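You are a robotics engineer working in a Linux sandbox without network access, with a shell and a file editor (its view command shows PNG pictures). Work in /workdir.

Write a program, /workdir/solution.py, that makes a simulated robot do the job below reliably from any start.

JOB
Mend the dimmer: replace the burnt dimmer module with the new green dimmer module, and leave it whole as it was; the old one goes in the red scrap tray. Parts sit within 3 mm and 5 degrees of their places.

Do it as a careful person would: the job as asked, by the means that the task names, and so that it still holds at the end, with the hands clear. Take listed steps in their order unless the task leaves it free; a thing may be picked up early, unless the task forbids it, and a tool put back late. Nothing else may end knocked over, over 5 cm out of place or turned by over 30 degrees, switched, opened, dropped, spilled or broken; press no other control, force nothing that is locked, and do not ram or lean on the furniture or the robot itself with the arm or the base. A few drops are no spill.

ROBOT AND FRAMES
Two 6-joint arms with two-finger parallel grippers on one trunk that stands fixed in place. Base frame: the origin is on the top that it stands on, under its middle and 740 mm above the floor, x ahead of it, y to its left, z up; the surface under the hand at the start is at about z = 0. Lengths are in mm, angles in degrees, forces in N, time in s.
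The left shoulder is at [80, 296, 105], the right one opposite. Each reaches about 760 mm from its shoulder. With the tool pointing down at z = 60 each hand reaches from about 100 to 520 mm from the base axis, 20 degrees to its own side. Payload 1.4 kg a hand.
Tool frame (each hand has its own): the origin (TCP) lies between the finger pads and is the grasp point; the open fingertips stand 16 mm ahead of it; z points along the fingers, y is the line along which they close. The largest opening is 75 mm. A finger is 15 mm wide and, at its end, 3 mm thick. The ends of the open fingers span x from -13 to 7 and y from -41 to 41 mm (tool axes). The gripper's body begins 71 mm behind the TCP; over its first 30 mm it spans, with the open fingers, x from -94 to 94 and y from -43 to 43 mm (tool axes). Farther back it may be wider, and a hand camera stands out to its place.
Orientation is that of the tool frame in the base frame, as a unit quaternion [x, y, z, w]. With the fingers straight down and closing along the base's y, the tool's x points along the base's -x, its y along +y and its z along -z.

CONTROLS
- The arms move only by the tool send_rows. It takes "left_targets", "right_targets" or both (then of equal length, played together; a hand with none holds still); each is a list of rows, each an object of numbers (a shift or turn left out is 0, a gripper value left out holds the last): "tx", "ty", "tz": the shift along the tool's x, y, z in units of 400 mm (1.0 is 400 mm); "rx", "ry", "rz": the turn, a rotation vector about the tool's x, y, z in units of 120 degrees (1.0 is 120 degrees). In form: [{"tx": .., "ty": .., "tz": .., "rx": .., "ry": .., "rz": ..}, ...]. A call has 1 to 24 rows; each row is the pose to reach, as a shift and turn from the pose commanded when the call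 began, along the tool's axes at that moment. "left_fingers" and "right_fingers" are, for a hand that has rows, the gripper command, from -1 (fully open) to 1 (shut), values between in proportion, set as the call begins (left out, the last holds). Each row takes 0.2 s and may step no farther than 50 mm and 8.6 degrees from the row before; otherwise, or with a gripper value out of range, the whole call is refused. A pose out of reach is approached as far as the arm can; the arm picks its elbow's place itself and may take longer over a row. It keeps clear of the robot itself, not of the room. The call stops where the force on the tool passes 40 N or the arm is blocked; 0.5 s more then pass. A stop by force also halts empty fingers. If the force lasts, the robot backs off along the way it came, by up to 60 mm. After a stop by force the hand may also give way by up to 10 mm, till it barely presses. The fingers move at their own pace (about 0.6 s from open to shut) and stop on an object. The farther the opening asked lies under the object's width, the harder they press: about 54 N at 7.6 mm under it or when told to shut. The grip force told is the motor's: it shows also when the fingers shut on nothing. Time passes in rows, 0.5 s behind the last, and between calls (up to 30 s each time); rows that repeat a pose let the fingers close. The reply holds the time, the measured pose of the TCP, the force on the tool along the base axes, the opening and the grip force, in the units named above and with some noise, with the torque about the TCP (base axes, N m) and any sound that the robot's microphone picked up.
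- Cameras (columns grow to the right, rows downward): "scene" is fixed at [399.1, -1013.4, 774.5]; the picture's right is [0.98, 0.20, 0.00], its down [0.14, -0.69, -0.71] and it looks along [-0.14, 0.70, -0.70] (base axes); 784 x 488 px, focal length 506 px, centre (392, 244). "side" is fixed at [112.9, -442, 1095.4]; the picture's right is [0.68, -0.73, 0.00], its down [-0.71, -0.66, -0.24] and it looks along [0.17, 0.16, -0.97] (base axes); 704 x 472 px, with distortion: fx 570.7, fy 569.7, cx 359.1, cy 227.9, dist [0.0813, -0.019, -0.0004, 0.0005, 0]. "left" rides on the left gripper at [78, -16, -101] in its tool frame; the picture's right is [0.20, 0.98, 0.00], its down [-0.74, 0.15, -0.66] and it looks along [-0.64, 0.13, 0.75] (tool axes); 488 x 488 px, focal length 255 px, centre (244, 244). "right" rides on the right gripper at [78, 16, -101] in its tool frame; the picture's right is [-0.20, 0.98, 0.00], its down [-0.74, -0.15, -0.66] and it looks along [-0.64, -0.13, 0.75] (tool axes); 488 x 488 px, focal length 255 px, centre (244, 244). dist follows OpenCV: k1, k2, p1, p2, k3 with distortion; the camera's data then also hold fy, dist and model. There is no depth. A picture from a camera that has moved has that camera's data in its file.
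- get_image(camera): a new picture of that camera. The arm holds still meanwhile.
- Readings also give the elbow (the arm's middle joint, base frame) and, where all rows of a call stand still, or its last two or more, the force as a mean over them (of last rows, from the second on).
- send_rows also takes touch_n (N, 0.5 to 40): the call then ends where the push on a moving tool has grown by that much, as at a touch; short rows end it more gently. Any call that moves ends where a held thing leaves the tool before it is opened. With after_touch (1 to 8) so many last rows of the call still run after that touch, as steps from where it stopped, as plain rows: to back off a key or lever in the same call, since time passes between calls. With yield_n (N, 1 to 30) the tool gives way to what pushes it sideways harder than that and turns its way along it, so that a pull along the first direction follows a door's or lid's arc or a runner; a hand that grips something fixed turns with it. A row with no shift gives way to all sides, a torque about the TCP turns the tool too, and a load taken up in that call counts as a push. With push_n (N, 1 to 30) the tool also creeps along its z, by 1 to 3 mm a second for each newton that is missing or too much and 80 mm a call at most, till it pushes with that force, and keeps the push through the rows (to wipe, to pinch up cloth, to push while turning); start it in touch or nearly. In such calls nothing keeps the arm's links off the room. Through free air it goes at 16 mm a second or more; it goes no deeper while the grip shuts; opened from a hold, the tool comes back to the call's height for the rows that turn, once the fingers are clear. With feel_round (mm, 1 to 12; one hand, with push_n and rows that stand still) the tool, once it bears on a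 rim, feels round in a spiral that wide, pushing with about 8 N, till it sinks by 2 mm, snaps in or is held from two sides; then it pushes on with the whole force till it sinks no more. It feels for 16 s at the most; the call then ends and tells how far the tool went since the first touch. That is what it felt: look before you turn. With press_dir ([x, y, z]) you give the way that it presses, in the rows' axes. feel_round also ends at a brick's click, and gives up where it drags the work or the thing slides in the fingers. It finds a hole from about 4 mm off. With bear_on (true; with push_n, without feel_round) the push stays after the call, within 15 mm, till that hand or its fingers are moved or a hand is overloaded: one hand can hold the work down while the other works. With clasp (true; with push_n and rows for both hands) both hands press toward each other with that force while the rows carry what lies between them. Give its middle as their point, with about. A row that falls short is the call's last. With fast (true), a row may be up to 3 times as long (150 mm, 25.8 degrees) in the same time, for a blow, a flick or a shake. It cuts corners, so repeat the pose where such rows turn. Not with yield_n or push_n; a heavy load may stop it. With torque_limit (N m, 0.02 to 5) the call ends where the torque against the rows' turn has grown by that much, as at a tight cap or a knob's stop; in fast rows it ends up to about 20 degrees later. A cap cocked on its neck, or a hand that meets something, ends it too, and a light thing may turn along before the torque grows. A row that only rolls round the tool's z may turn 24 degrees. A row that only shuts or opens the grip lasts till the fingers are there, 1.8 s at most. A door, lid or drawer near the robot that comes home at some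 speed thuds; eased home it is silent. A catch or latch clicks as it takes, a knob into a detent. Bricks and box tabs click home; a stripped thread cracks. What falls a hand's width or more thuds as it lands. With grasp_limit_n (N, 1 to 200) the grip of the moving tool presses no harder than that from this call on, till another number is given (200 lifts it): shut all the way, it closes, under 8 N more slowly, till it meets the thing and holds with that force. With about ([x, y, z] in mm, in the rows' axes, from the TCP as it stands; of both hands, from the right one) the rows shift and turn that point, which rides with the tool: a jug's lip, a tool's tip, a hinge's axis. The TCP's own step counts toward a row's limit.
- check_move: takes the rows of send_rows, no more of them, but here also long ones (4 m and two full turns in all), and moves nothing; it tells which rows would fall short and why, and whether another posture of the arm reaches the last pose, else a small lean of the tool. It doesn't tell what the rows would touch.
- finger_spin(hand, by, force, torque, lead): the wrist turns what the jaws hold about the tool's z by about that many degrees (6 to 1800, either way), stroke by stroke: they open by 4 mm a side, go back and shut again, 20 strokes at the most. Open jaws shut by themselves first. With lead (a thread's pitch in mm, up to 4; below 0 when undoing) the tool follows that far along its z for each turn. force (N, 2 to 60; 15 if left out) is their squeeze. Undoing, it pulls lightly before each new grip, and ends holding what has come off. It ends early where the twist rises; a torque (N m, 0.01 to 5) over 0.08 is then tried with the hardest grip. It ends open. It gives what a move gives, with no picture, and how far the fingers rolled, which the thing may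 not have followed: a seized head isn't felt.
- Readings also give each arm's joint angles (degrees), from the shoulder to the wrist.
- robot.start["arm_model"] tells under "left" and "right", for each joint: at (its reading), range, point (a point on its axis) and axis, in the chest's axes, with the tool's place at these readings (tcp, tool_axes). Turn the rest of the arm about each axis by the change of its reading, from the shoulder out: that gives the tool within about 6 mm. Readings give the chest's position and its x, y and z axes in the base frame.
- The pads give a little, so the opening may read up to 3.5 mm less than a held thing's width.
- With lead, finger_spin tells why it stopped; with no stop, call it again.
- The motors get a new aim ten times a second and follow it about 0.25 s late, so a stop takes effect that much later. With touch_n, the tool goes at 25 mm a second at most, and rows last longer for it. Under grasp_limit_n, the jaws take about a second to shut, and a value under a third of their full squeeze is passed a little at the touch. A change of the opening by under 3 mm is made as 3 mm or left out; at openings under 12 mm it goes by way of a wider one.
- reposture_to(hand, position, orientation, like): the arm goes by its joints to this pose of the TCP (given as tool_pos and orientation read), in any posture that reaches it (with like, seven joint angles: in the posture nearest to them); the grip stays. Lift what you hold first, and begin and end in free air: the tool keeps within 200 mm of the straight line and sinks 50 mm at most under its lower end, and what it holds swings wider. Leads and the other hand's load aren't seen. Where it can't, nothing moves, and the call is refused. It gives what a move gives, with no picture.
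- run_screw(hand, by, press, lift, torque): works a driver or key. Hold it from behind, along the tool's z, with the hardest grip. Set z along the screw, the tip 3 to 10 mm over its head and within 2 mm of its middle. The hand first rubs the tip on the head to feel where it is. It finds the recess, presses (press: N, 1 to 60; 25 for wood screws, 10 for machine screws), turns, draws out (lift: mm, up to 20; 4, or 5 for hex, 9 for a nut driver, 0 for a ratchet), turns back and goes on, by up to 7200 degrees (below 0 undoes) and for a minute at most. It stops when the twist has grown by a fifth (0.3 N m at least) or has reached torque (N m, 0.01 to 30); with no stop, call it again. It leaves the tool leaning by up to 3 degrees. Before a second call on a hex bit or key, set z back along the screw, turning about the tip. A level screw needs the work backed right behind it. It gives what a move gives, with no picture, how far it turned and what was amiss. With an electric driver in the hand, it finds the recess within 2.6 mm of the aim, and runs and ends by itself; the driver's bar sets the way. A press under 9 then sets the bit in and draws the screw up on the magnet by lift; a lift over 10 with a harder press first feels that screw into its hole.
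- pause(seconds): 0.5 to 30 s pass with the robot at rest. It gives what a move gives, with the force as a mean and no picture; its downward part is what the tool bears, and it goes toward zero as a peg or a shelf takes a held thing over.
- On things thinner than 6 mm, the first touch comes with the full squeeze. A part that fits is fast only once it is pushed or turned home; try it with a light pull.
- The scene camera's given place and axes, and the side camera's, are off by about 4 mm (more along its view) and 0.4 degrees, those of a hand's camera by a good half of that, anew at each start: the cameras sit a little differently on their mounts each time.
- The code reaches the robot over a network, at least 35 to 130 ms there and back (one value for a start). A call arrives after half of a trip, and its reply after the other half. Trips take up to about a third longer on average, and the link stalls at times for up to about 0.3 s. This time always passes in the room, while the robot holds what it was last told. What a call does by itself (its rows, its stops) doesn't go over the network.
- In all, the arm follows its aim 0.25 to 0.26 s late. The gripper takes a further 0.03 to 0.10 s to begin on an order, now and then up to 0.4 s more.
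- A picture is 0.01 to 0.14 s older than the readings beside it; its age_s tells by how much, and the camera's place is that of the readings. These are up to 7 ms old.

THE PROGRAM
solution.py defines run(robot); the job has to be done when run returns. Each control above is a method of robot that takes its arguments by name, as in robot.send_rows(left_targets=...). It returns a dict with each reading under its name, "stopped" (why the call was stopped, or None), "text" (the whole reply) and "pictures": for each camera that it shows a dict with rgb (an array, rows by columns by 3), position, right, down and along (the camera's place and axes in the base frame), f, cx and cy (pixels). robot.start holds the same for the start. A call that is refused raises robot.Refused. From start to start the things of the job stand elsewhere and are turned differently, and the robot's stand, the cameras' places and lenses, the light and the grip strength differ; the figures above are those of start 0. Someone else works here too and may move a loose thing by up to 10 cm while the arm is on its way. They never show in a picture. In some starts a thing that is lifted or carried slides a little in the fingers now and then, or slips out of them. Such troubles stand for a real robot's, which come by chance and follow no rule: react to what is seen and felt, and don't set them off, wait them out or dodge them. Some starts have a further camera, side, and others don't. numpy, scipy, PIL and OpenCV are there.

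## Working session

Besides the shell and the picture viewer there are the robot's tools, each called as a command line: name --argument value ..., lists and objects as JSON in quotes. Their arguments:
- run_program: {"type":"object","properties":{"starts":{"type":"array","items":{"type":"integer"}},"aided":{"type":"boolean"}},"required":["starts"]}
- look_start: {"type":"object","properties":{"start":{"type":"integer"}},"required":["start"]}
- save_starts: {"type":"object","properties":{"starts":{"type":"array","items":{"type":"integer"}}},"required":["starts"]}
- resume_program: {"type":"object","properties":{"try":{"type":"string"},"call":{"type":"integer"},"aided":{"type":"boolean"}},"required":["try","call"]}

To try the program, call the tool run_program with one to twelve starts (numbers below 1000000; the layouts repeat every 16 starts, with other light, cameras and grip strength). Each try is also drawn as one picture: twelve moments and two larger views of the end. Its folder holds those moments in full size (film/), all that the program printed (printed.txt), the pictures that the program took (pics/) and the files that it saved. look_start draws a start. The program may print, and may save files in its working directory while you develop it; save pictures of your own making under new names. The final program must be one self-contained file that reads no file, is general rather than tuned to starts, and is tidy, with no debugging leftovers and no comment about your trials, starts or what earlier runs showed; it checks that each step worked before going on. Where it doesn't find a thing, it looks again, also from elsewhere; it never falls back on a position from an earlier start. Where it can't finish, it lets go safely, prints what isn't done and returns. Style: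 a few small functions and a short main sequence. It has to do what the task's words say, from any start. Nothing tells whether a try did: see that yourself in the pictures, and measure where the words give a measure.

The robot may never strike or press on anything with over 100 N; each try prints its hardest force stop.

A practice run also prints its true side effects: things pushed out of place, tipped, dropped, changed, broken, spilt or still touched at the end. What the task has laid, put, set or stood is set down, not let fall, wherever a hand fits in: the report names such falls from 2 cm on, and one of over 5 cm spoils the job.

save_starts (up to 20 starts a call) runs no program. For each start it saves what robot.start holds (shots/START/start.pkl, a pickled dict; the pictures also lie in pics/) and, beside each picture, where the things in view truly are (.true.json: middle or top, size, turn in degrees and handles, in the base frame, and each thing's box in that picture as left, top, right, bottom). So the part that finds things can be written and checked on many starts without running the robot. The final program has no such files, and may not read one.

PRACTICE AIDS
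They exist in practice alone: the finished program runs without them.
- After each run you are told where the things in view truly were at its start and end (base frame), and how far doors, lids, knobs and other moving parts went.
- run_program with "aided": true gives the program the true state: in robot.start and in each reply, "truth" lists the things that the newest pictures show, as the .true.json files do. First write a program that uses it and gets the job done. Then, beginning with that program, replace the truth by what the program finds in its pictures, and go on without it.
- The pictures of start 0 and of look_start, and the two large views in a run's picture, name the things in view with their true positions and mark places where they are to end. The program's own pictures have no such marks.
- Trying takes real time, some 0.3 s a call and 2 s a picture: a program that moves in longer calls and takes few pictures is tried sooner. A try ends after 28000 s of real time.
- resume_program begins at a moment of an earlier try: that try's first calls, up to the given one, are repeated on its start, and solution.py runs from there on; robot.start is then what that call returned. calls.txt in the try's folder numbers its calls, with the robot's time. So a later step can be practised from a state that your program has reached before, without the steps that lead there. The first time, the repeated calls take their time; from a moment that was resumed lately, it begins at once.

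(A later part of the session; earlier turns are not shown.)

```bash
cd /workdir && sed -n 480,930p solution.py
```

```text
            way = fk(self.side, rows[:24])
            steps = [untwist(T) / np.repeat([400, 120], 3) for T in inv(self.aim) @ way]
            targets = [dict(zip(('tx', 'ty', 'tz', 'rx', 'ry', 'rz'), step.tolist())) for step in steps]
            reply = self.robot.send_rows(**{self.name + '_targets': targets}, **options)
            self.read(reply)
            self.other.read(reply)
            self.aim, short = way[-1], re.search(r'out of reach.*?row (\d+)', reply['text'])
            if reply['stopped']:
                self.halted()
                if self.other.force[2] < 15:
                    self.other.halted()
                raise Trouble(f"the {self.name} arm was stopped: {reply['stopped']}")
            rows = rows[int(short[1]) if short else 24:]
            if short:
                self.anchor()
                if not (rows and passes):
                    raise Trouble(f'the {self.name} arm fell short')
                rows, passes = [(self.q + rows[0]) / 2] * bool(abs(self.q - rows[0]).max() > 3) + rows, passes - 1
        self.goal, self.drag = meant

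    def run(self, way, pace=32):
        """Go through these joint angles at pace mm a row, leading each joint by its friction."""
        if slack(np.array(way)).min() < -15:
            raise Trouble(f'the {self.name} arm cannot reach there')
        rows = []
        for q in np.clip(way, *LIMITS.T):
            T = fk(self.side, np.linspace(self.goal, q, 9))
            steps = np.abs([untwist(U) for U in inv(T[:-1]) @ T[1:]])
            count = 8 * max(norm(steps[:, :3], axis=1).max() / pace, norm(steps[:, 3:], axis=1).max() / min(pace / 2, 5.5))
            for goal in np.linspace(self.goal, q, int(count) + 2)[1:]:
                drag = (self.drag + 10 * (goal - self.goal)).clip(-STICTION, STICTION)
                rows += [self.goal + drag] * bool(pace > 8 and abs(drag - self.drag).sum() > 1) + [goal + drag]
                self.goal, self.drag = goal, drag
        self.send(rows + rows[-1:] * 2)

    def glide(self, *poses, pace=8):
        """Move by straight lines from where the tool is through these poses."""
        way = []
        for start, end in zip((self.pose, *poses), poses):
            v = untwist(inv(start) @ end)
            way += [start @ twist(v * t) for t in np.linspace(0, 1, int(norm(v) / 15) + 2)[1:]]
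        self.run(self.ik(np.array(way)) + self.goal - self.q, pace)

    def settle(self, T):
        """Come down to T with each joint turning the same way every time, which repeats closely."""
        high, near, low = self.ik(shift(z=(18, 6, 0)) @ T)
        back = np.where(low > near - .005, 1, -1) * (1, 2, 2, 2, 2, 2)
        start = self.ik(shift(z=max(0, T[2, 3] + 12 - self.pose[2, 3])) @ self.pose)
        self.run([start, high - back, near, low], 5)

    def pressing(self, q, force, point):
        """The joints' aims that press this point of the tool straight down, and how far the tool lags behind them."""
        z = (self.fk(q[..., None, :] + PROBES) @ point)[..., 2, 3]
        aims = q - force * (z[..., 1:] - z[..., :1]) * np.degrees(1) ** 2 / STIFFNESS
        return aims, norm(self.fk(aims) - self.fk(q), axis=(-1, -2))

    def press(self, force):
        """Press straight down with the load, or else with the fingertips."""
        aims, lag = self.pressing(self.q, force, self.held if self.load else TIP)
        self.run([self.q + (aims - self.q) * LAG / max(lag, LAG)], 6)

    def relax(self):
        if self.force[2] > 12:
            self.press(6)
        self.press(0)

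    def grip(self, opening):
        if opening == 0 or abs(opening - self.width) > 3:
            self.send([self.goal + self.drag] * 5, **{self.name + '_fingers': float(1 - 2 * opening / 75)})

    def grips(self, width):
        return -6.5 < self.width - width < .07 * width

    def own(self, picture):
        """Give a hand picture its camera's true place, found from the open fingers, and leave the fingers out."""
        if self.width > 73 and self.calibrated < .9:
            picture.pose = self.pose @ self.told
            tool, share = fit(picture, FINGERS, self.pose, (14, 10, 6, 4, 3, 2), (3, 3, 3, .2, .2, .2))
            if share > self.calibrated:
                self.mount, self.calibrated = inv(tool) @ picture.pose, share
        picture.pose = self.pose @ self.mount
        picture.clear[335:] = 0
        for s in BOTH:
            picture.hide(self.pose, (FINGER + (0, self.width / 2, 0)) * (1, s, 1))
        self.picture = picture

    def look(self):
        picture = Picture(self.robot.get_image(camera=self.name)['pictures'][self.name])
        self.q = ik(self.side, picture.pose @ inv(self.told))
        self.own(picture)
        return picture

    def learn(self, seen, known):
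        """Correct the bias by a thing seen at one pose and known to be at another; returns the sighting corrected."""
        local = inv(self.pose) @ seen
        miss = np.array([untwist(T) for T in inv(known) @ self.fk(self.q + PROBES) @ local])
        slope, miss = (miss[1:] - miss[0]) / 1e-3, miss[0]
        trust = inv(slope.T @ self.doubt @ slope + SIGHT_DOUBT)
        if miss @ trust @ miss < 13:
            gain = self.doubt @ slope @ trust
            self.bias, self.doubt = self.bias - gain @ miss, self.doubt - gain @ slope.T @ self.doubt + BIAS_DOUBT / 25
            self.picture.pose = self.pose @ self.mount
        return self.pose @ local


# ---------------------------------------------------------------- the bench: what lies where, and keeping clear of it

POSTS = np.array([(25 - .35 * z, 0, z, 24) for z in range(90, 600, 25)] + [(15, 0, z, 40) for z in (15, 55)]
                 + [(-145, 40 * s, 665, 65) for s in BOTH] + [(60, 300 * s, z, 48) for s in BOTH for z in (60, 105)]
                 + [(60, y * s, 30, 36) for s in BOTH for y in (220, 300, 380)])
CELL, CORNER = 10, np.array([-300, -900])
CELLS = np.dstack([*np.mgrid[:120, :180] * CELL + CORNER[:, None, None], np.zeros((120, 180))])
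BENCH_AREA = (350, 0), (420, 750)    # middle and half size
HOVER = shift(z=60)
SLIDES = [shift(x, 0, z) @ turn('y', swung) for swung, x, z in sorted(
    product((0, -9, 9), range(-8, 9, 4), range(-4, 17, 4)), key=norm)]
VIEWS = ((0, 0, 0), (0, 65, 0), (0, -65, 0), (90, 0, 0), (0, 60, 45), (0, -60, 45), (90, 0, 45), (-80, 0, 0))


class Thing:
    """grip is the height of the tool's origin in a grasp; seat and fitted tell how a part sits on the dimmer."""

    def __init__(self, name, shape, grip=0, seat=0, fitted=None):
        self.name, self.shape, self.grip, self.seat, self.fitted = name, shape, grip, seat, fitted
        self.pose = None


def tucked(swing, lift):
    return np.array([swing, lift, 95, 70, 0, 0.])


def gap(one, other):
    (a, ra), (b, rb) = one, other
    square = (a ** 2).sum(-1)[..., :, None] + (b ** 2).sum(-1)[..., None, :] - 2 * a @ np.swapaxes(b, -1, -2)
    return (np.sqrt(square.clip(0)) - ra[:, None] - rb).min((-1, -2))


def outside(thing, points):
    """How far the points lie outside the thing's hull."""
    return (apply(inv(thing.pose), points) @ thing.shape.hull[:, :3].T - thing.shape.hull[:, 3]).max(-1)


def cell(grid, points):
    at = ((points[..., :2] - CORNER) / CELL + .5).clip(0, np.array(grid.shape) - 1).astype(int)
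    return grid[at[..., 0], at[..., 1]]


class Bench:
    def __init__(self, robot):
        self.robot, self.arms = robot, [Arm(robot, 'left'), Arm(robot, 'right')]
        self.arms[0].other, self.arms[1].other = self.arms[::-1]
        self.leaflet = Thing('leaflet', LEAFLET)
        self.things, self.holder, self.rng = [], None, np.random.default_rng(0)
        self.bare, self.shown = np.zeros((2, *CELLS.shape[:2]), bool)
        self.heights = self.wall = None
        self.free_air = np.vstack([arm.balls(arm.q, arm.width)[0] for arm in self.arms])

    def note(self, picture, arm=None):
        """Leave the robot out of a picture and note where it shows bare bench."""
        picture.hide_balls(POSTS[:, :3], POSTS[:, 3])
        for each in self.arms:
            if each is not arm:
                picture.hide_balls(*each.balls(each.q, each.width))
        near = norm(CELLS - picture.pose[:3, 3], axis=-1) < (330 if arm else 2000)
        classes = picture.classes(np.eye(4), CELLS) * near
        self.bare, self.shown = self.bare | (classes == BENCH), self.shown | (classes > 0)
        return picture

    def chart(self):
        """Reckon with clutter wherever no bare bench was seen, and with a wall behind the leaflet where the bench ends."""
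        known = np.any([self.bare] + [outside(thing, CELLS) < 50 for thing in self.things], 0)
        self.heights = 60 * cv2.dilate(np.uint8(~known), np.ones((5, 5), 'u1'))
        ways = (self.leaflet.pose @ turn('z', np.arange(-20, 21, 2)))[:, :3, 1]
        bench = CELLS[cv2.erode(np.uint8(self.bare), np.ones((5, 5), 'u1'), borderValue=0) > 0]
        least = (np.r_[self.free_air, apply(self.leaflet.pose, LEAFLET.corners)] @ ways.T).max(0)
        depths = np.sort(np.r_[[least], np.maximum(bench @ ways.T, least)], 0)
        ends = np.where(np.diff(depths, axis=0, append=np.inf) > 25, depths, np.inf)
        self.wall = ways, ends.min(0) + 20

    def look(self, arm):
        """A hand picture, with the load left out."""
        picture = self.note(arm.look(), arm)
        self.chart()
        if arm.load:
            self.follow(arm, picture)
            shape = arm.load.shape
            picture.hide(arm.pose @ arm.held, np.r_[shape.rim, shape.marks][:, :3] * (1.04, 1.04, 1))
        return picture

    def follow(self, arm, picture):
        """Find anew how the load lies in the fingers, between which it may have slid."""
        shape, best = arm.load.shape, (0, arm.held)
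        if not arm.grips(2 * shape.size[1]):
            raise Trouble(f'the {arm.load.name} has left the fingers')
        for count, slide in enumerate(SLIDES):
            found, share = fit(picture, shape, arm.pose @ slide @ arm.held, (6, 4, 3, 2, 2))
            if share > best[0] and abs((inv(arm.pose) @ found)[1, 3]) < 2.5:
                best = share, inv(arm.pose) @ found
            if best[0] > (.88 if count < 8 else .65):
                break
        if best[0] > (.88 if shape is OLD else .6):
            arm.held = best[1]
        elif shape is not OLD:
            raise Trouble(f'the {arm.load.name} is not clearly seen in the fingers')

    def survey(self, wanted):
        """Find these things roughly, from the first pictures and from more with the arms drawn back."""
        fixed = [name for name in ('scene', 'side') if name in self.robot.start['pictures']]
        pictures = [self.note(Picture(self.robot.start['pictures'][name])) for name in fixed]
        pictures += [self.note(arm.picture, arm) for arm in self.arms]
        leaflet = self.leaflet
        leaflet.pose, _ = search(pictures, LEAFLET, *BENCH_AREA)
        self.things = [leaflet]
        self.chart()
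        for arm in self.arms:
            self.rest(arm)
        pictures += [self.note(Picture(self.robot.get_image(camera=name)['pictures'][name])) for name in fixed]
        self.things, doubtful = [], []
        for thing in [leaflet] + wanted:
            thing.pose, score = search(pictures, thing.shape, *BENCH_AREA)
            self.things.append(thing)
            doubtful += [thing] * bool(score < .3 and thing is not leaflet)
            for picture in pictures:
                picture.hide(thing.pose, LEAFLET.rim[::9, :3] if thing is leaflet else thing.shape.corners)
        self.chart()
        self.explore()
        for thing in doubtful:
            self.sweep(thing)

    def clearance(self, arm, q, beside=(), opening=75):
        """The least gap round the arm at each q; the fingers may come close to the things beside them."""
        centres, radii = balls = arm.balls(q, opening)
        other = arm.other
        gaps = [gap(balls, (POSTS[:, :3], POSTS[:, 3])) - 20]
        if other is self.holder or not beside:
            gaps.append(gap(balls, other.balls(other.q, other.width)) - (0 if other is self.holder else 15))
        apart = [outside(thing, centres) - radii - 20 * (thing.shape is LEAFLET) for thing in self.things if thing not in beside]
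        floor = centres[..., 2] - radii - (0 if beside else cell(self.heights, centres))
        if beside:
            floor = floor[..., np.r_[8:26, -10:0]] + 10
        wall = (self.wall[1] - centres @ self.wall[0].T).min(-1) - radii
        return np.min(gaps + [each.min(-1) for each in apart + [floor, wall]], 0)

    def room(self, arm, tools, beside):
        """How well the arm can work at these tool poses and above them: up to 40, below 0 if it can't."""
        q = arm.ik(np.array([tools, HOVER @ tools]))
        room = np.minimum(3 * slack(q).min(0) - 6, 40)
        able = room > 0
        if able.any():
            room[able] = np.minimum(room[able], self.clearance(arm, q[:, able], beside).min(0))
        return room

    def travel(self, arm, goal):
        """Go to a tool pose or to joint angles by a short way that keeps clear."""
        if arm.adrift:
            arm.anchor()
        start, goal = arm.q, arm.ik(goal) if goal.shape == (4, 4) else goal
        routes = np.array([np.linspace(start, goal, 4), [start, tucked(start[0], -35), tucked(goal[0], -35), goal]])
        for spread in (20, 20, 12, 12, 6, 0):
            q = np.linspace(routes[:, :-1], routes[:, 1:], 14, axis=2)
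            gaps = self.clearance(arm, q, opening=arm.width)
            need = max(gaps[0, (0, -1), (0, -1)].min(), -30)
            lengths = norm(np.diff(routes, axis=1) * (1, 1, 1, .4, .4, .2), axis=-1)
            heights = (arm.fk(q)[..., 2, 3] - 100).clip(0) * bool(arm.load)
            best = (lengths * (1 + ((25 - gaps).clip(0) ** 2 / 25 + heights / 25).mean(-1))).sum(1).argmin()
            route, least = routes[best], gaps[best].min()
            if not spread or least > min(25, need - 2) and (best == 0 or len(routes) > 2):
                break
            noise = self.rng.normal(size=(60, 4, 6)) * self.rng.uniform(.3, 1.5, (60, 1, 1)) * (.6, 1, 1, .5, .3, .3) * spread
            noise[..., 3] -= (noise[..., 1] + noise[..., 2]) / 2
            routes = np.r_[route[None], (routes[:2].repeat(30, 0) if len(routes) == 2 else route) + noise * np.c_[[0, 1, 1, 0]]]
            routes[:, 1:3] = routes[:, 1:3].clip(*(LIMITS + (2, -2)).T)
        if least < min(0, need - 15):
            raise Trouble(f'no clear way for the {arm.name} arm')
        arm.run(route[1:], 24 if arm.load else 32)

    def back_off(self, arm):
        """Step into the most room while the arm is close to something."""
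        ways = turn('z', np.arange(0, 360, 20)[:, None]) @ turn('y', (0, -35, -70))
        for _ in range(4):
            steps = np.r_[[arm.q], arm.ik(shift(*30 * ways[..., :3, 0].reshape(-1, 3).T) @ arm.pose)]
            gaps = np.minimum(self.clearance(arm, steps, opening=arm.width), 10 * slack(steps))
            if gaps[0] > min(15, gaps.max() - 3):
                return
            arm.run([steps[gaps.argmax()]], 12)

    def rest(self, arm):
        q = np.array([tucked(swing * arm.side, lift) for swing in range(-30, 91, 10) for lift in (-20, -45)])
        q = q[(self.clearance(arm, q).clip(max=45) - .2 * abs(q[:, 0] - 60 * arm.side) + .2 * q[:, 1]).argmax()]
        if abs(q - arm.q).max() > 5:
            self.back_off(arm)
            self.travel(arm, q)

    def use(self, arm):
        """Make way for this arm."""
        if arm.other is not self.holder:
            self.rest(arm.other)

    def around(self, thing):
        """The thing, and what it lies on or in."""
        return [each for each in self.things if each is thing or outside(each, level(thing.pose)[None, :3, 3]) < 10]

    def single_out(self, picture, thing):
        """The picture without what could be taken for this thing."""
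        for each in self.things:
            alike = each.shape.colour == thing.shape.colour or each.shape.solids is thing.shape.solids
            if alike and each not in self.around(thing) + [self.leaflet]:
                picture.hide(each.pose, each.shape.corners)
        return picture

    def spot(self, picture, thing, span=150):
        """Update the thing's pose from a hand picture, if it shows the thing within span of its last place."""
        reaches = 12, 8, 6, 4, 3, 2, 2
        found, share = fit(picture, thing.shape, thing.pose)
        if share < .88:
            found, share = best_fit(picture, thing.shape, thing.pose, reaches=reaches)
        if share < .88:
            guess, score = search([self.single_out(picture, thing)], thing.shape, thing.pose[:3, 3], (span, span), 12)
            swivel = heading(inv(guess) @ thing.pose)
            for angle in (swivel, 180 * round(swivel / 180)) * bool(score > .12):
                elsewhere = best_fit(picture, thing.shape, guess @ turn('z', angle), reaches=reaches)
                if elsewhere[1] > share + .1 * (share > .75):
                    found, share = elsewhere
        likely = found[2, 2] > .92 and -20 < found[2, 3] < 55 and outside(self.leaflet, level(found)[None, :3, 3] + (0, 0, 10)) > 0
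        enough = .62 if thing.shape is NEW and len(self.around(thing)) > 1 else .75    # its rim is faint against the base
        if share > enough and likely and not mistaken(picture, thing.shape, found):
            thing.pose = found
            return True

    def views(self, arm, thing, tool, offsets):
        """Hand pictures of a thing, one at a time, from these offsets to a tool pose over it."""
        tool = level(thing.pose) @ tool
        for x, y, z in offsets:
            q = arm.ik(level(tool) @ shift(-x, y, z) @ inv(level(tool)) @ tool)
            if slack(q) > 0 and (x == y == 0 or self.clearance(arm, q) > 5):
                self.travel(arm, q)
                yield self.look(arm)

    def locate(self, arm, thing, tool, offsets=VIEWS):
        """See a thing with the hand camera, from this tool pose over it or else from near by."""
        last = level(thing.pose)
        for picture in self.views(arm, thing, tool, offsets):
            if self.spot(picture, thing):
                if thing.shape is not KNOB:
                    thing.pose = arm.learn(thing.pose, last)
                return self.unmoved(thing, last, 40)
        raise Lost(thing)

    def unmoved(self, thing, last, limit):
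        if norm((thing.pose - last)[:2, 3]) > limit or abs(heading(inv(last) @ thing.pose)) > limit / 2:
            raise Trouble(f'the {thing.name} has moved')

    def offset(self, arm, thing):
        """The pose of the load, or else of the tool, relative to a thing whose slope is known, from a new picture."""
        picture, last = self.look(arm), thing.pose
        found, share = best_fit(picture, thing.shape, last, doubt=(10, 10, 10, .03, .03, 3))
        if share > .8:
            thing.pose = found
        elif not self.spot(picture, thing):
            raise Lost(thing, far=False)
        self.unmoved(thing, last, 18)
        return inv(thing.pose) @ arm.pose @ arm.held

    def line_up(self, arm, thing, goal, tolerance):
        """Bring the load, or else the tool, to this pose relative to a thing."""
        aim = thing.pose @ goal
        if norm((aim - arm.pose @ arm.held)[:2, 3]) > 12:
            self.travel(arm, shift(z=max(15, (arm.pose @ arm.held - aim)[2, 3])) @ aim @ inv(arm.held))
        for gain in (1, .6, .5, .4, .4, .4):
            arm.settle(aim @ inv(arm.held))
            miss = untwist(inv(self.offset(arm, thing)) @ goal)
            if norm(miss[:2]) < tolerance and abs(miss[2]) < tolerance + 2 and abs(miss[5]) < tolerance + .4:
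                return
            aim = aim @ twist(miss * gain)

    def overlooks(self, near):
        """Arms and postures from which a hand camera overlooks the bench, the nearest to this pose first."""
        views = [(arm, np.array([swing * arm.side, lift, bend, 178 - lift - bend, 0, 0]))
                 for arm in self.arms if arm is not self.holder
                 for swing in range(-60, 121, 30) for lift, bend in ((-10, 118), (25, 76))]
        return sorted(views, key=lambda view: norm((view[0].fk(view[1]) - near)[:2, 3]))

    def explore(self):
        """Look at what no picture has shown of the bench in front of the trunk."""
        for arm, q in self.overlooks(shift(280))[:6]:
            under = norm(CELLS - level(arm.fk(q))[:3, 3], axis=-1) < 120
            if self.shown[under].mean() < .8 and self.clearance(arm, q) > 10:
                self.use(arm)
                self.travel(arm, q)
                self.look(arm)

    def sweep(self, thing):
        """Look for a thing with both hand cameras all over their reach; failing that, note where its colour shows."""
        last, pictures = thing.pose, []
        for arm, q in self.overlooks(last):
            if self.clearance(arm, q, [thing]) > 10:
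                self.use(arm)
                self.travel(arm, q)
                thing.pose = flat(*arm.pose[:2, 3], heading(last))
                if self.spot(self.look(arm), thing, 220):
                    return
                thing.pose = last
                pictures.append(self.single_out(arm.picture, thing))
        found, score = search(pictures, thing.shape, *BENCH_AREA)
        if score > .3:
            thing.pose = found
        raise Lost(thing, far=False)

    def without(self, thing):
        """The bench that is bare once the thing is gone from it."""
        within = cv2.morphologyEx(np.uint8(self.bare), cv2.MORPH_CLOSE, np.ones((15, 15), 'u1'), borderValue=0) > 0
        return self.bare | within & (outside(thing, CELLS) < 50) & (thing in self.things)

    def free_places(self, thing):
        """Poses on bare bench for the thing, and the space that it would have round it."""
        posts = gap((CELLS[..., None, :], np.zeros(1)), (POSTS[:, :3], POSTS[:, 3])) - 20
        others = np.min([posts] + [outside(each, CELLS) for each in self.things if each is not thing], 0)
        space = np.minimum(cv2.distanceTransform(np.uint8(self.without(thing)), cv2.DIST_L2, 3) * CELL + 15, others)
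        x, y = CELLS[::3, ::3][space[::3, ::3] > 15 + thing.shape.size[1]].T[:2]
        near = (np.hypot(x - 60, abs(y) - 300) < 520) & (x > 50)
        places = flat(x[near, None], y[near, None], np.arange(0, 360, 30)).reshape(-1, 4, 4)
        return places, cell(space, apply(places, np.r_[thing.shape.corners, thing.shape.rim[::9, :3]])).min(-1)


# ---------------------------------------------------------------- the job

GRASPS = [(turn('z', yaw) @ turn('y', -lean) @ DOWN, toll) for lean, toll in ((0, 0), (20, 20), (35, 35), (50, 75)) for yaw in (0, 180)]
HOLDS = np.array([end @ shift(60.5, 0, EAR) @ turn('z', toward) @ turn('y', lean) @ turn('z', spin - toward) @ DOWN @ inv(TIP)
                  for end in (np.eye(4), HALF) for toward in range(-60, 61, 20) for lean in (25, 32, 40)
                  for spin in (-105, -90, -75, 75, 90, 105)])
TRAY_SPOTS = np.array([flat(x, 0, yaw, FLOOR) for x in (0, -15, 15) for yaw in range(0, 360, 30)])
PULLS = shift(z=[53] * 2 + [29] * 4) @ turn('z', (90, -90, 0, 180, 0, 180)) @ turn('y', [0] * 4 + [-20] * 2) @ DOWN


def tipped(shape, x, y, z, *rise):
    """A part with its lowest corner at (x, y, z) from that corner's place, and the opposite sides raised."""
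    corner = shape.size * (1, 1, 0)
    slope = np.degrees(np.divide(rise, 2 * corner[:2]))
    return shift(*corner + (x, y, z)) @ turn('x', -slope[1]) @ turn('y', slope[0]) @ shift(*-corner)


# Module and cover go in with one corner first; sliding that corner home lines them up with the base.
MODULE_WAY = np.array([tipped(NEW, x, y, RIM + z, rise, rise) for x, y, z, rise in (
    (-3, -3, 4, 6), (-3, -3, -3, 6), (2, 1.5, -3, 6), (5, 3.5, -4, 3), (7, 5, -5, 0), (7, 5, -10, 0))])
COVER_WAY = np.array([tipped(COVER, by, by, RIM + z, 3 * rise, 2 * rise) for by, z, rise in (
    (1.5, 1, 1), (1.5, -5, 1), (-3, -5, 1), (-4, -7, 0))])


class Job(Bench):
    def __init__(self, robot):
        super().__init__(robot)
```

```bash
cd /workdir && sed -n 930,1384p solution.py
```

```text
        super().__init__(robot)
        self.dimmer, self.tray = Thing('dimmer', WHOLE, EAR + 21), Thing('scrap tray', TRAY, 30)
        self.knob = Thing('knob', KNOB, 19, KNOB_SEAT, WHOLE)
        self.cover = Thing('cover', COVER, 21, EAR, COVERED)
        self.old = Thing('burnt module', OLD, 28, FLOOR, BASE.under(Shape(OLD.size, DARK, BOARD), FLOOR))
        self.new = Thing('new module', NEW, 27, FLOOR, BASE.under(NEW, FLOOR))
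        self.stack([self.old, self.cover, self.knob])
        self.home = self.worker = self.ear = None
        self.whim = 0    # chance in the choice of grasps and places, which grows as a step keeps failing

    def stack(self, parts):
        self.parts, self.dimmer.shape = parts, parts[-1].fitted if parts else BASE

    def loosened(self):
        """The top part, which from now on is taken to lie loose."""
        self.things.append(self.parts[-1])
        self.stack(self.parts[:-1])
        return self.things[-1]

    def astray(self, place):
        return norm(untwist(inv(place) @ level(self.dimmer.pose)))

    def carrier(self, thing):
        return next((arm for arm in self.arms if arm.load is thing), None)

    def support(self, thing):
        """What has to be seen in order to grasp a thing, and the thing's pose on that."""
        return (self.dimmer, shift(z=thing.seat)) if thing in self.parts else (thing, np.eye(4))

    def grasps(self, thing, arms):
        """Each way to hold a thing: arm, tool pose on the thing, and a toll for leaning.

        A pull would tip the base, so the knob is taken across it and the cover near the held ear."""
        middle, care = shift(z=thing.grip), .33 if thing in (self.old, self.dimmer) else 1
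        if thing is self.knob:
            middle = middle @ turn('z', 90 if thing in self.parts else 2 * self.whim * self.rng.normal())
        if thing is self.cover and thing in self.parts:
            middle = middle @ shift(8 * np.sign(self.ear[0, 3]))
        return [(arm, middle @ grasp, care * toll) for arm in arms for grasp, toll in GRASPS]

    def serves(self, arm, thing, tools, beside):
        """The room at each of these goals; the new module needs more, as it is tipped into its pocket."""
        return self.room(arm, tools, [thing] + beside) - 15 * (thing is self.new)

    def choose(self, thing, goals, beside, detour=25):
        """The best arm and grasp; detour is the toll for one that serves at none of the goals."""
        seen, on = self.support(thing)
        arms = [self.holder.other] if self.holder else self.arms
        options = []
        for arm, grasp, toll in self.grasps(thing, arms):
            tool = level(seen.pose) @ on @ grasp
            if slack(arm.ik(tool)) > 2 and self.clearance(arm, arm.ik(tool), self.around(seen)) > -22:
                here = self.room(arm, tool[None], self.around(seen))[0]
                there = self.serves(arm, thing, goals @ grasp, beside).max()
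                worth = 3 * min(here, 15) + (min(there, 15) if there > 0 else max(there - 15, -detour)) - toll + 3 * (arm is self.worker)
                options.append((worth + self.whim * self.rng.random(), arm, grasp))
        if not options:
            raise Lost(seen)
        return max(options, key=lambda option: option[0])[1:]

    def inspect(self, thing):
        """A picture of a thing, by the hand that is over it or else by the one that reaches it best."""
        arm = self.worker
        if arm and norm((arm.pose - thing.pose)[:2, 3]) < 70 and not self.whim:
            tool = inv(level(thing.pose)) @ arm.pose
        else:
            arm, grasp = self.choose(thing, level(thing.pose)[None], [])
            tool = HOVER @ grasp
        self.use(arm)
        self.locate(arm, thing, tool)
        return arm.picture

    def station(self):
        """A place for the dimmer, an arm and a hold, such that the other arm can pull off knob and cover."""
        here, (free, space) = level(self.dimmer.pose), self.free_places(self.dimmer)
        places, options = np.r_[here[None], free[space > 30]], []
        either = lambda merits: np.minimum(merits[:2].max(0), merits[2:].max(0))
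        for worker, holder in (self.arms, self.arms[::-1]):
            room = np.array([self.room(worker, places @ tool, [self.dimmer]) for tool in PULLS])
            at = np.r_[np.zeros(len(HOLDS), int), self.rng.choice(np.r_[0, np.flatnonzero(either(room) > 0)], 120000)]
            hold = HOLDS[np.arange(len(at)) % len(HOLDS)]
            q = holder.ik(places[at] @ hold)
            q, at, hold = (each[slack(q) > 10] for each in (q, at, hold))
            aims, lag = holder.pressing(q, 26, TIP)
            merit = np.min([3 * slack(aims) - 5, LAG + 15 - lag, 3 * slack(holder.ik(places[at] @ HOVER @ hold))], 0)
            q, at, hold, aims, merit = (each[merit > 0][:3000] for each in (q, at, hold, aims, merit))
            if len(q):
                centres, radii = holder.balls(q, 0)
                gaps = [gap(worker.balls(worker.ik(np.array([places[at] @ tool, places[at] @ HOVER @ tool])), 65),
                            (centres, radii + 22 * (radii > 34))).min(0) for tool in PULLS]
                merit = np.min([merit, either(np.minimum(room[:, at], gaps)), self.clearance(holder, q, [self.dimmer], 0),
                                gap(holder.balls(aims, 0), (POSTS[:, :3], POSTS[:, 3])) - 35], 0).clip(max=22)
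                worth = merit + 6 * (at == 0) - .01 * norm(places[at, :2, 3] - here[:2, 3], axis=1)
                worth += self.whim * (places[at] @ hold)[:, :2, :3].reshape(-1, 6) @ self.rng.normal(size=6) / 5
                worth[merit <= -self.whim / 6] = -np.inf
                best = (worth - .02 * abs(heading(inv(here) @ places[at]))).argmax()
                if np.isfinite(worth[best]):
                    options.append((worth[best], places[at[best]], holder, hold[best]))
        if not options:
            raise Trouble('no place where both hands can work on the dimmer')
        return max(options, key=lambda option: option[0])[1:]

    def hold(self):
        """Press the base down by an ear, after moving the dimmer to where that can be done."""
        if self.holder and self.holder.force[2] > 12:
            return
        self.let_go()
        if self.home is None:
            self.inspect(self.dimmer)
            self.home = level(self.dimmer.pose)
        place, arm, hold = self.station()
        if self.carrier(self.dimmer) or self.astray(place) > 1:
            self.move(self.dimmer, place)
        self.use(arm)
        self.travel(arm, level(self.dimmer.pose) @ HOVER @ hold)
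        arm.grip(0)
        self.locate(arm, self.dimmer, HOVER @ hold)
        self.descend(arm, self.dimmer, shift(z=-2) @ hold)
        for force in (6, 18, 25, 26):
            arm.press(force)
        self.holder, self.ear = arm, inv(self.dimmer.pose) @ arm.pose
        if not self.spot(self.look(arm), self.dimmer, 30) or norm((inv(self.dimmer.pose) @ arm.pose - hold)[:3, 3]) > 7:
            raise Trouble("the holding hand is not on the base's ear")
        self.ear = inv(self.dimmer.pose) @ arm.pose

    def let_go(self):
        arm = self.holder
        if arm:
            if gap(arm.balls(arm.ik(shift(z=25) @ arm.pose), 0), arm.other.balls(arm.other.q, 75)) < 10:
                with suppress(Trouble):
                    self.rest(arm.other)
            self.holder, arm.skew = None, np.eye(4)
            arm.relax()
            arm.glide(shift(z=25) @ arm.pose)
            self.back_off(arm)

    def descend(self, arm, thing, tool):
        """Come down to this tool pose on a thing, with a last look from just above."""
        if self.holder:
            self.holder.skew = thing.pose @ self.ear @ inv(self.holder.pose)
        self.line_up(arm, thing, shift(z=24) @ tool, 3)
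        arm.glide(thing.pose @ shift(z=9) @ tool)
        if (arm.pose - thing.pose @ tool)[2, 3] > 16:
            raise Lost(thing, far=False)
        arm.glide(thing.pose @ tool)

    def take(self, thing, goals, beside, detour=25):
        """Grasp a thing and lift it, pulling it off if it sits on the dimmer."""
        arm, grasp = self.choose(thing, goals, beside, detour)
        seen, on = self.support(thing)
        self.worker = arm
        self.use(arm)
        arm.grip(min(75, 2 * thing.shape.size[1] + 24))
        self.locate(arm, seen, HOVER @ on @ grasp)
        self.descend(arm, seen, on @ grasp)
        arm.grip(0)
        start, thing.pose, arm.heard = arm.pose, seen.pose @ on, ''
        if not arm.grips(2 * thing.shape.size[1]):
            raise Lost(self.loosened() if self.parts == [thing] else seen, far=False)
        if thing in self.parts:
            if thing not in (self.old, self.new):
                self.pull(arm, thing)
            self.stack(self.parts[:-1])
        else:
            self.bare = self.without(thing)
            self.things.remove(thing)
        arm.load, arm.held = thing, inv(start) @ thing.pose
        arm.held[1, 3] = 0
        lifts = [each.shape.size[2] + 15 - thing.pose[2, 3] for each in self.around(thing)]
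        lift = max(35, arm.pose[2, 3] - start[2, 3], *lifts)
        arm.glide(shift(z=lift) @ start)
        self.look(arm)
        sunk = thing.pose[2, 3] + lift - apply(arm.pose @ arm.held, thing.shape.corners)[:, 2].min()
        if sunk > 8:
            arm.glide(shift(z=sunk) @ arm.pose)
        return arm

    def pull(self, arm, thing):
        start = arm.pose
        for height in range(8, 90, 8):
            try:
                arm.run([arm.ik(shift(z=height) @ start)], 4)
            except Trouble:
                if 'pop' not in arm.heard:
                    raise
            if 'pop' in arm.heard:
                return
            if arm.force[2] < -32 or arm.pose[2, 3] > start[2, 3] + 28:
                break
        arm.run([arm.ik(start)], 4)
        raise Trouble(f'the {thing.name} did not come off')

    def release(self, arm, fitted=False):
        """Let go of the load, which is fitted to the dimmer or else lies loose, and rise."""
        thing = arm.load
        arm.relax()
        thing.pose = arm.pose @ arm.held
        arm.grip(min(75, arm.width + 18))
        arm.load, arm.held = None, np.eye(4)
        (self.parts if fitted else self.things).append(thing)
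        self.stack(self.parts)
        arm.glide(shift(z=20) @ arm.pose, HOVER @ arm.pose, pace=12)

    def set_down(self, arm, place, lift=35):
        """Carry the load over this place, lower it until it stands, and let go."""
        tool = place @ inv(arm.held)
        self.travel(arm, shift(z=lift) @ tool)
        arm.glide(shift(z=10) @ tool)
        if (arm.pose - tool)[2, 3] > 20 and arm.force[2] > 5:
            self.bare &= norm(CELLS - place[:3, 3], axis=-1) > 40
            raise Trouble(f'something lies under the {arm.load.name}')
        for _ in range(8):
            height = arm.pose[2, 3]
            arm.run([arm.ik(shift(z=-6) @ arm.fk(arm.goal))], 3)
            if height - arm.pose[2, 3] < 3 < arm.force[2]:
                break
        self.release(arm)

    def parking(self, arm, goals, beside):
        """A place near by for the load, and how well an arm could take it on from there to one of the goals."""
        thing, grasp = arm.load, inv(arm.held)
        thing.pose = level(arm.pose @ arm.held)
        places, space = self.free_places(thing)
        merit = np.minimum(self.room(arm, places @ grasp, [thing]), space - 15)
        places, merit = places[merit > 0], merit[merit > 0]
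        if not len(places):
            raise Trouble(f'no place for the {thing.name}')
        arm.load, holder, self.holder = None, self.holder, None
        onward = np.max([np.minimum(self.room(then, places @ tool, [thing]), room) - toll / 2 if room > -20 else 0 * merit - 200
                         for then, tool, toll in self.grasps(thing, self.arms)
                         for room in [self.serves(then, thing, goals @ tool, beside).max()]], 0)
        arm.load, self.holder = thing, holder
        merit = 1.5 * merit.clip(max=30) + onward.clip(max=25) + onward.clip(max=0)
        merit -= .05 * norm(places[:, :2, 3] - thing.pose[:2, 3], axis=1) + .03 * abs(heading(inv(thing.pose) @ places))
        return places[merit.argmax()], onward[merit.argmax()]

    def park(self, arm, goals, beside):
        """Set the load down for later; the holding hand gives way if it blocks all good places."""
        self.use(arm)
        place, onward = self.parking(arm, goals, beside)
        if self.holder and onward < 0:
            self.let_go()
            return self.park(arm, goals, beside)
        self.set_down(arm, place)

    def bring(self, thing, goals, beside):
        """Get a thing into a hand that reaches one of the goals, by way of the bench if that helps."""
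        for detour, gain in ((25, 15), (150, 15), (150, 60)):
            arm = self.carrier(thing) or self.take(thing, goals, beside, detour)
            self.let_go()
            self.use(arm)
            room = self.serves(arm, thing, goals @ inv(arm.held), beside)
            place, onward = self.parking(arm, goals, beside) if room.max() < 0 else (None, 0)
            if room.max() > max(onward - gain, -20):
                return arm, (room.clip(max=25) - np.linspace(0, 5, len(goals))).argmax()
            self.set_down(arm, place)
        raise Trouble(f'no arm can bring the {thing.name} to its place')

    def move(self, thing, place):
        arm, _ = self.bring(thing, place[None], [])
        self.set_down(arm, place)

    def take_off(self, part):
        """Pull a part off the dimmer and lay it aside; one that has slipped is found and picked up again."""
        if part in self.parts:
            self.hold()
        seat = (level(self.dimmer.pose) @ shift(z=part.seat))[None]
        self.park(self.carrier(part) or self.take(part, seat, [self.dimmer]), seat, [self.dimmer])

    def scrap(self):
        """Take the burnt module out, set it down in the tray, and check that something shows in there."""
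        self.let_go()
        if self.old not in self.things or self.tray not in self.around(self.old):
            arm, best = self.bring(self.old, level(self.tray.pose) @ TRAY_SPOTS, [self.tray])
            self.locate(arm, self.tray, TRAY_SPOTS[best] @ inv(arm.held) @ shift(z=-85))
            self.set_down(arm, self.tray.pose @ TRAY_SPOTS[best], 45)
        picture = self.inspect(self.tray)
        inside = picture.classes(self.tray.pose, np.mgrid[-54:55:4, -40:41:4, 29:30].reshape(3, -1).T)
        if np.mean(~np.isin(inside, (0, RED))) < .03:
            raise Lost(self.old)
        self.things.remove(self.old)

    def insert(self, arm, way, tolerance, entered):
        """Line the load up at the first pose of the way, follow the rest, and try again until it has entered."""
        bias = np.zeros(2)
        for _ in range(8):
            self.line_up(arm, self.dimmer, shift(*bias) @ way[0], tolerance)
            arm.glide(*self.dimmer.pose @ shift(*bias) @ way[1:] @ inv(arm.held), pace=3)
            reached = self.offset(arm, self.dimmer)
            if reached[2, 3] < entered:
                return
            bias = (bias - .4 * reached[:2, 3]).clip(-1.5, 1.5)
            arm.relax()
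        raise Trouble(f'the {arm.load.name} does not go in')

    def snap(self, arm):
        for force in (5, 11, 16, 21, 25, 29, 32):
            arm.press(force)
            if 'snap' in arm.heard:
                return
        raise Trouble(f'the {arm.load.name} did not snap home')

    def put_on(self, part):
        """Fit a part to the dimmer and check that it sits in its place."""
        if part not in self.parts:
            seats = shift(z=part.seat) @ turn('z', [0, 180] if part is self.new else [0])
            arm, best = self.bring(part, level(self.dimmer.pose) @ seats, [self.dimmer])
            above = shift(z=self.dimmer.shape.size[2] + 20 - part.seat) @ seats[best]
            self.locate(arm, self.dimmer, above @ inv(arm.held), VIEWS[1:] if part is self.cover else VIEWS)
            self.travel(arm, self.dimmer.pose @ above @ inv(arm.held))
            if part is self.new:
                facing = turn('z', 180 * (arm.held[0, 0] > 0))
                self.insert(arm, seats[best] @ shift(z=-FLOOR) @ facing @ MODULE_WAY @ facing, 1.5, FLOOR + 3)
            elif part is self.cover:
                self.insert(arm, shift(z=(RIM + 13, RIM + 3)), .7, RIM + 6.5)
                arm.glide(*self.dimmer.pose @ COVER_WAY @ inv(arm.held), pace=3)
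                self.snap(arm)
            else:
                self.insert(arm, shift(z=(SHAFT + 2.5, SHAFT - 6)), .6, SHAFT - 3)
                self.snap(arm)
            self.release(arm, fitted=True)
        self.check(part)

    def check(self, part):
        picture = self.inspect(self.dimmer)
        seat = self.dimmer.pose @ shift(z=part.seat)
        found, share = best_fit(picture, part.shape, seat)
        miss = untwist(inv(seat) @ found)
        if share < .6 or miss[2] > 3 or abs(miss).max() > 4.5:
            if part is self.new:
                self.loosened()
            raise Trouble(f'the {part.name} does not sit in its place')

    def put_back(self):
        if self.carrier(self.dimmer) or self.astray(self.home) > 25:
            self.move(self.dimmer, self.home)
        self.check(self.knob)
        if self.astray(self.home) > 25:
            raise Trouble('the dimmer is not back in its place')

    def find(self, thing, far):
        """Look for a lost thing; a part may have fallen over near its last place, and is then stood up."""
        shape, share = BODY if thing in (self.old, self.new) else thing.shape, 0
        if thing.fitted and not any(arm.load for arm in self.arms):
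            with suppress(Lost):
                arm, grasp = self.choose(thing, level(thing.pose)[None], [])
                self.use(arm)
                views = self.views(arm, thing, shift(z=20) @ HOVER @ grasp, VIEWS)
                pictures = [self.single_out(picture, thing) for picture in islice(views, 3)]
                guesses = (askew if thing is self.cover else any_way_up)(pictures, shape, thing.pose)
                found, share = likeliest(pictures, shape, guesses)
        if share > .6:
            thing.pose = found
            if found[2, 2] < .97:
                self.stand_up(arm, thing, shape)
        elif far:
            self.sweep(thing)

    def stand_up(self, arm, thing, shape):
        """Grasp a part as it lies, by an axis that is about level, and set it down turned towards upright."""
        lying, yaw = thing.pose, 90 * (abs(thing.pose[2, 1]) > .6 and thing is not self.cover)
        middle = shift(*(lying @ shift(z=shape.size[2] / 2))[:3, 3]) @ turn('z', heading(lying @ turn('z', yaw + 90)) - 90)
        slope = np.degrees(np.arcsin(lying[2, 1])) * (thing is self.cover)
        tilt = np.degrees(np.arctan2(*(inv(middle @ turn('x', slope)) @ lying)[(0, 2), 2]))
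        rolls, leans, ends = np.transpose(list(product(slope.clip((-32, -16, 0), (32, 16, 0)), range(-35, 36, 7), (0, 180))))
        tools = middle @ turn('x', rolls) @ turn('y', leans) @ turn('z', ends) @ DOWN @ shift(z=-12)
        turns, room = np.clip(tilt, leans - 40, leans + 40), self.room(arm, tools, self.around(thing))
        best = (4 * room.clip(max=8) - abs(tilt - turns) - abs(slope - rolls) - .3 * abs(leans)).argmax()
        self.travel(arm, HOVER @ tools[best])
        again, share = best_fit(self.look(arm), shape, lying)
        moved = shift(*((again - lying) @ (0, 0, shape.size[2] / 2, 1))[:3])
        if share < .55:
            raise Lost(thing)
        arm.glide(*moved @ tools[best] @ shift(z=(-30, 0)))
        arm.grip(0)
        if not arm.grips(2 * shape.size[1 - bool(yaw)]):
            raise Lost(thing)
        upright = middle @ turn('x', rolls[best]) @ turn('y', turns[best]) @ turn('z', -yaw)
        upright = upright @ shift(z=apply(inv(upright) @ lying, np.r_[shape.rim, shape.marks][:, :3])[:, 2].min())
        self.things.remove(thing)
        arm.load, arm.held = thing, inv(tools[best]) @ upright
        arm.glide(shift(z=45) @ arm.pose)
        self.empty_hands()

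    def recover(self):
        """After a mishap: note a load that has snapped home or been lost, ease off and lift the working hand."""
        for arm in self.arms:
            if arm is self.holder:
                continue
            if arm.load in (self.cover, self.knob) and 'snap' in arm.heard:
                self.release(arm, fitted=True)
            if arm.load and not arm.grips(2 * arm.load.shape.size[1]):
                thing, arm.load.pose = arm.load, level(arm.pose @ arm.held)
                if self.dimmer in self.around(thing):
                    thing.pose = shift(z=min(self.dimmer.shape.size[2], thing.seat + 10)) @ thing.pose
                self.things.append(thing)
                arm.load, arm.held = None, np.eye(4)
            if arm.pose[2, 3] < 80:
                arm.relax()
                if not arm.load and arm.width > 10:
                    arm.grip(min(75, arm.width + 18))
                arm.glide(shift(z=95 - arm.pose[2, 3]) @ arm.pose)
            if not arm.load:
                arm.grip(75)
        self.let_go()

    def attempt(self, step, *things):
        """Whether the step worked, within a few tries."""
        trouble = None
        for count in range(12):
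            self.whim = 15 * min(max(0, count - 1), 4)
            try:
                if trouble:
                    self.recover()
                if count in (3, 6, 9):
                    self.empty_hands()
                if isinstance(trouble, Lost):
                    self.find(trouble.thing, trouble.far)
                step(*things)
                return True
            except (Trouble, ValueError, self.robot.Refused) as error:
                trouble = error
                print('trouble:', trouble)
        return False

    def empty_hands(self):
        self.let_go()
        for arm in self.arms:
            if arm.load:
                self.park(arm, level(arm.pose @ arm.held)[None], [])

    def finish(self):
        """Set down whatever is held and take both hands away."""
        self.empty_hands()
        for arm in self.arms:
            self.rest(arm)


def run(robot):
    job = Job(robot)
    steps = [('find the things', job.survey, [job.tray, job.dimmer, job.new]),
             ('take the knob off', job.take_off, job.knob),
             ('take the cover off', job.take_off, job.cover),
             ('put the burnt module in the tray', job.scrap),
             ('fit the new module', job.put_on, job.new),
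             ('fit the cover', job.put_on, job.cover),
             ('fit the knob', job.put_on, job.knob),
             ('put the dimmer back', job.put_back)]
    while steps and job.attempt(*steps[0][1:]):
        steps.pop(0)
    if steps:
        print('not done:', ', '.join(step[0] for step in steps))
        job.attempt(job.recover)
    if not job.attempt(job.finish):
        print('not done: take the hands away')
```

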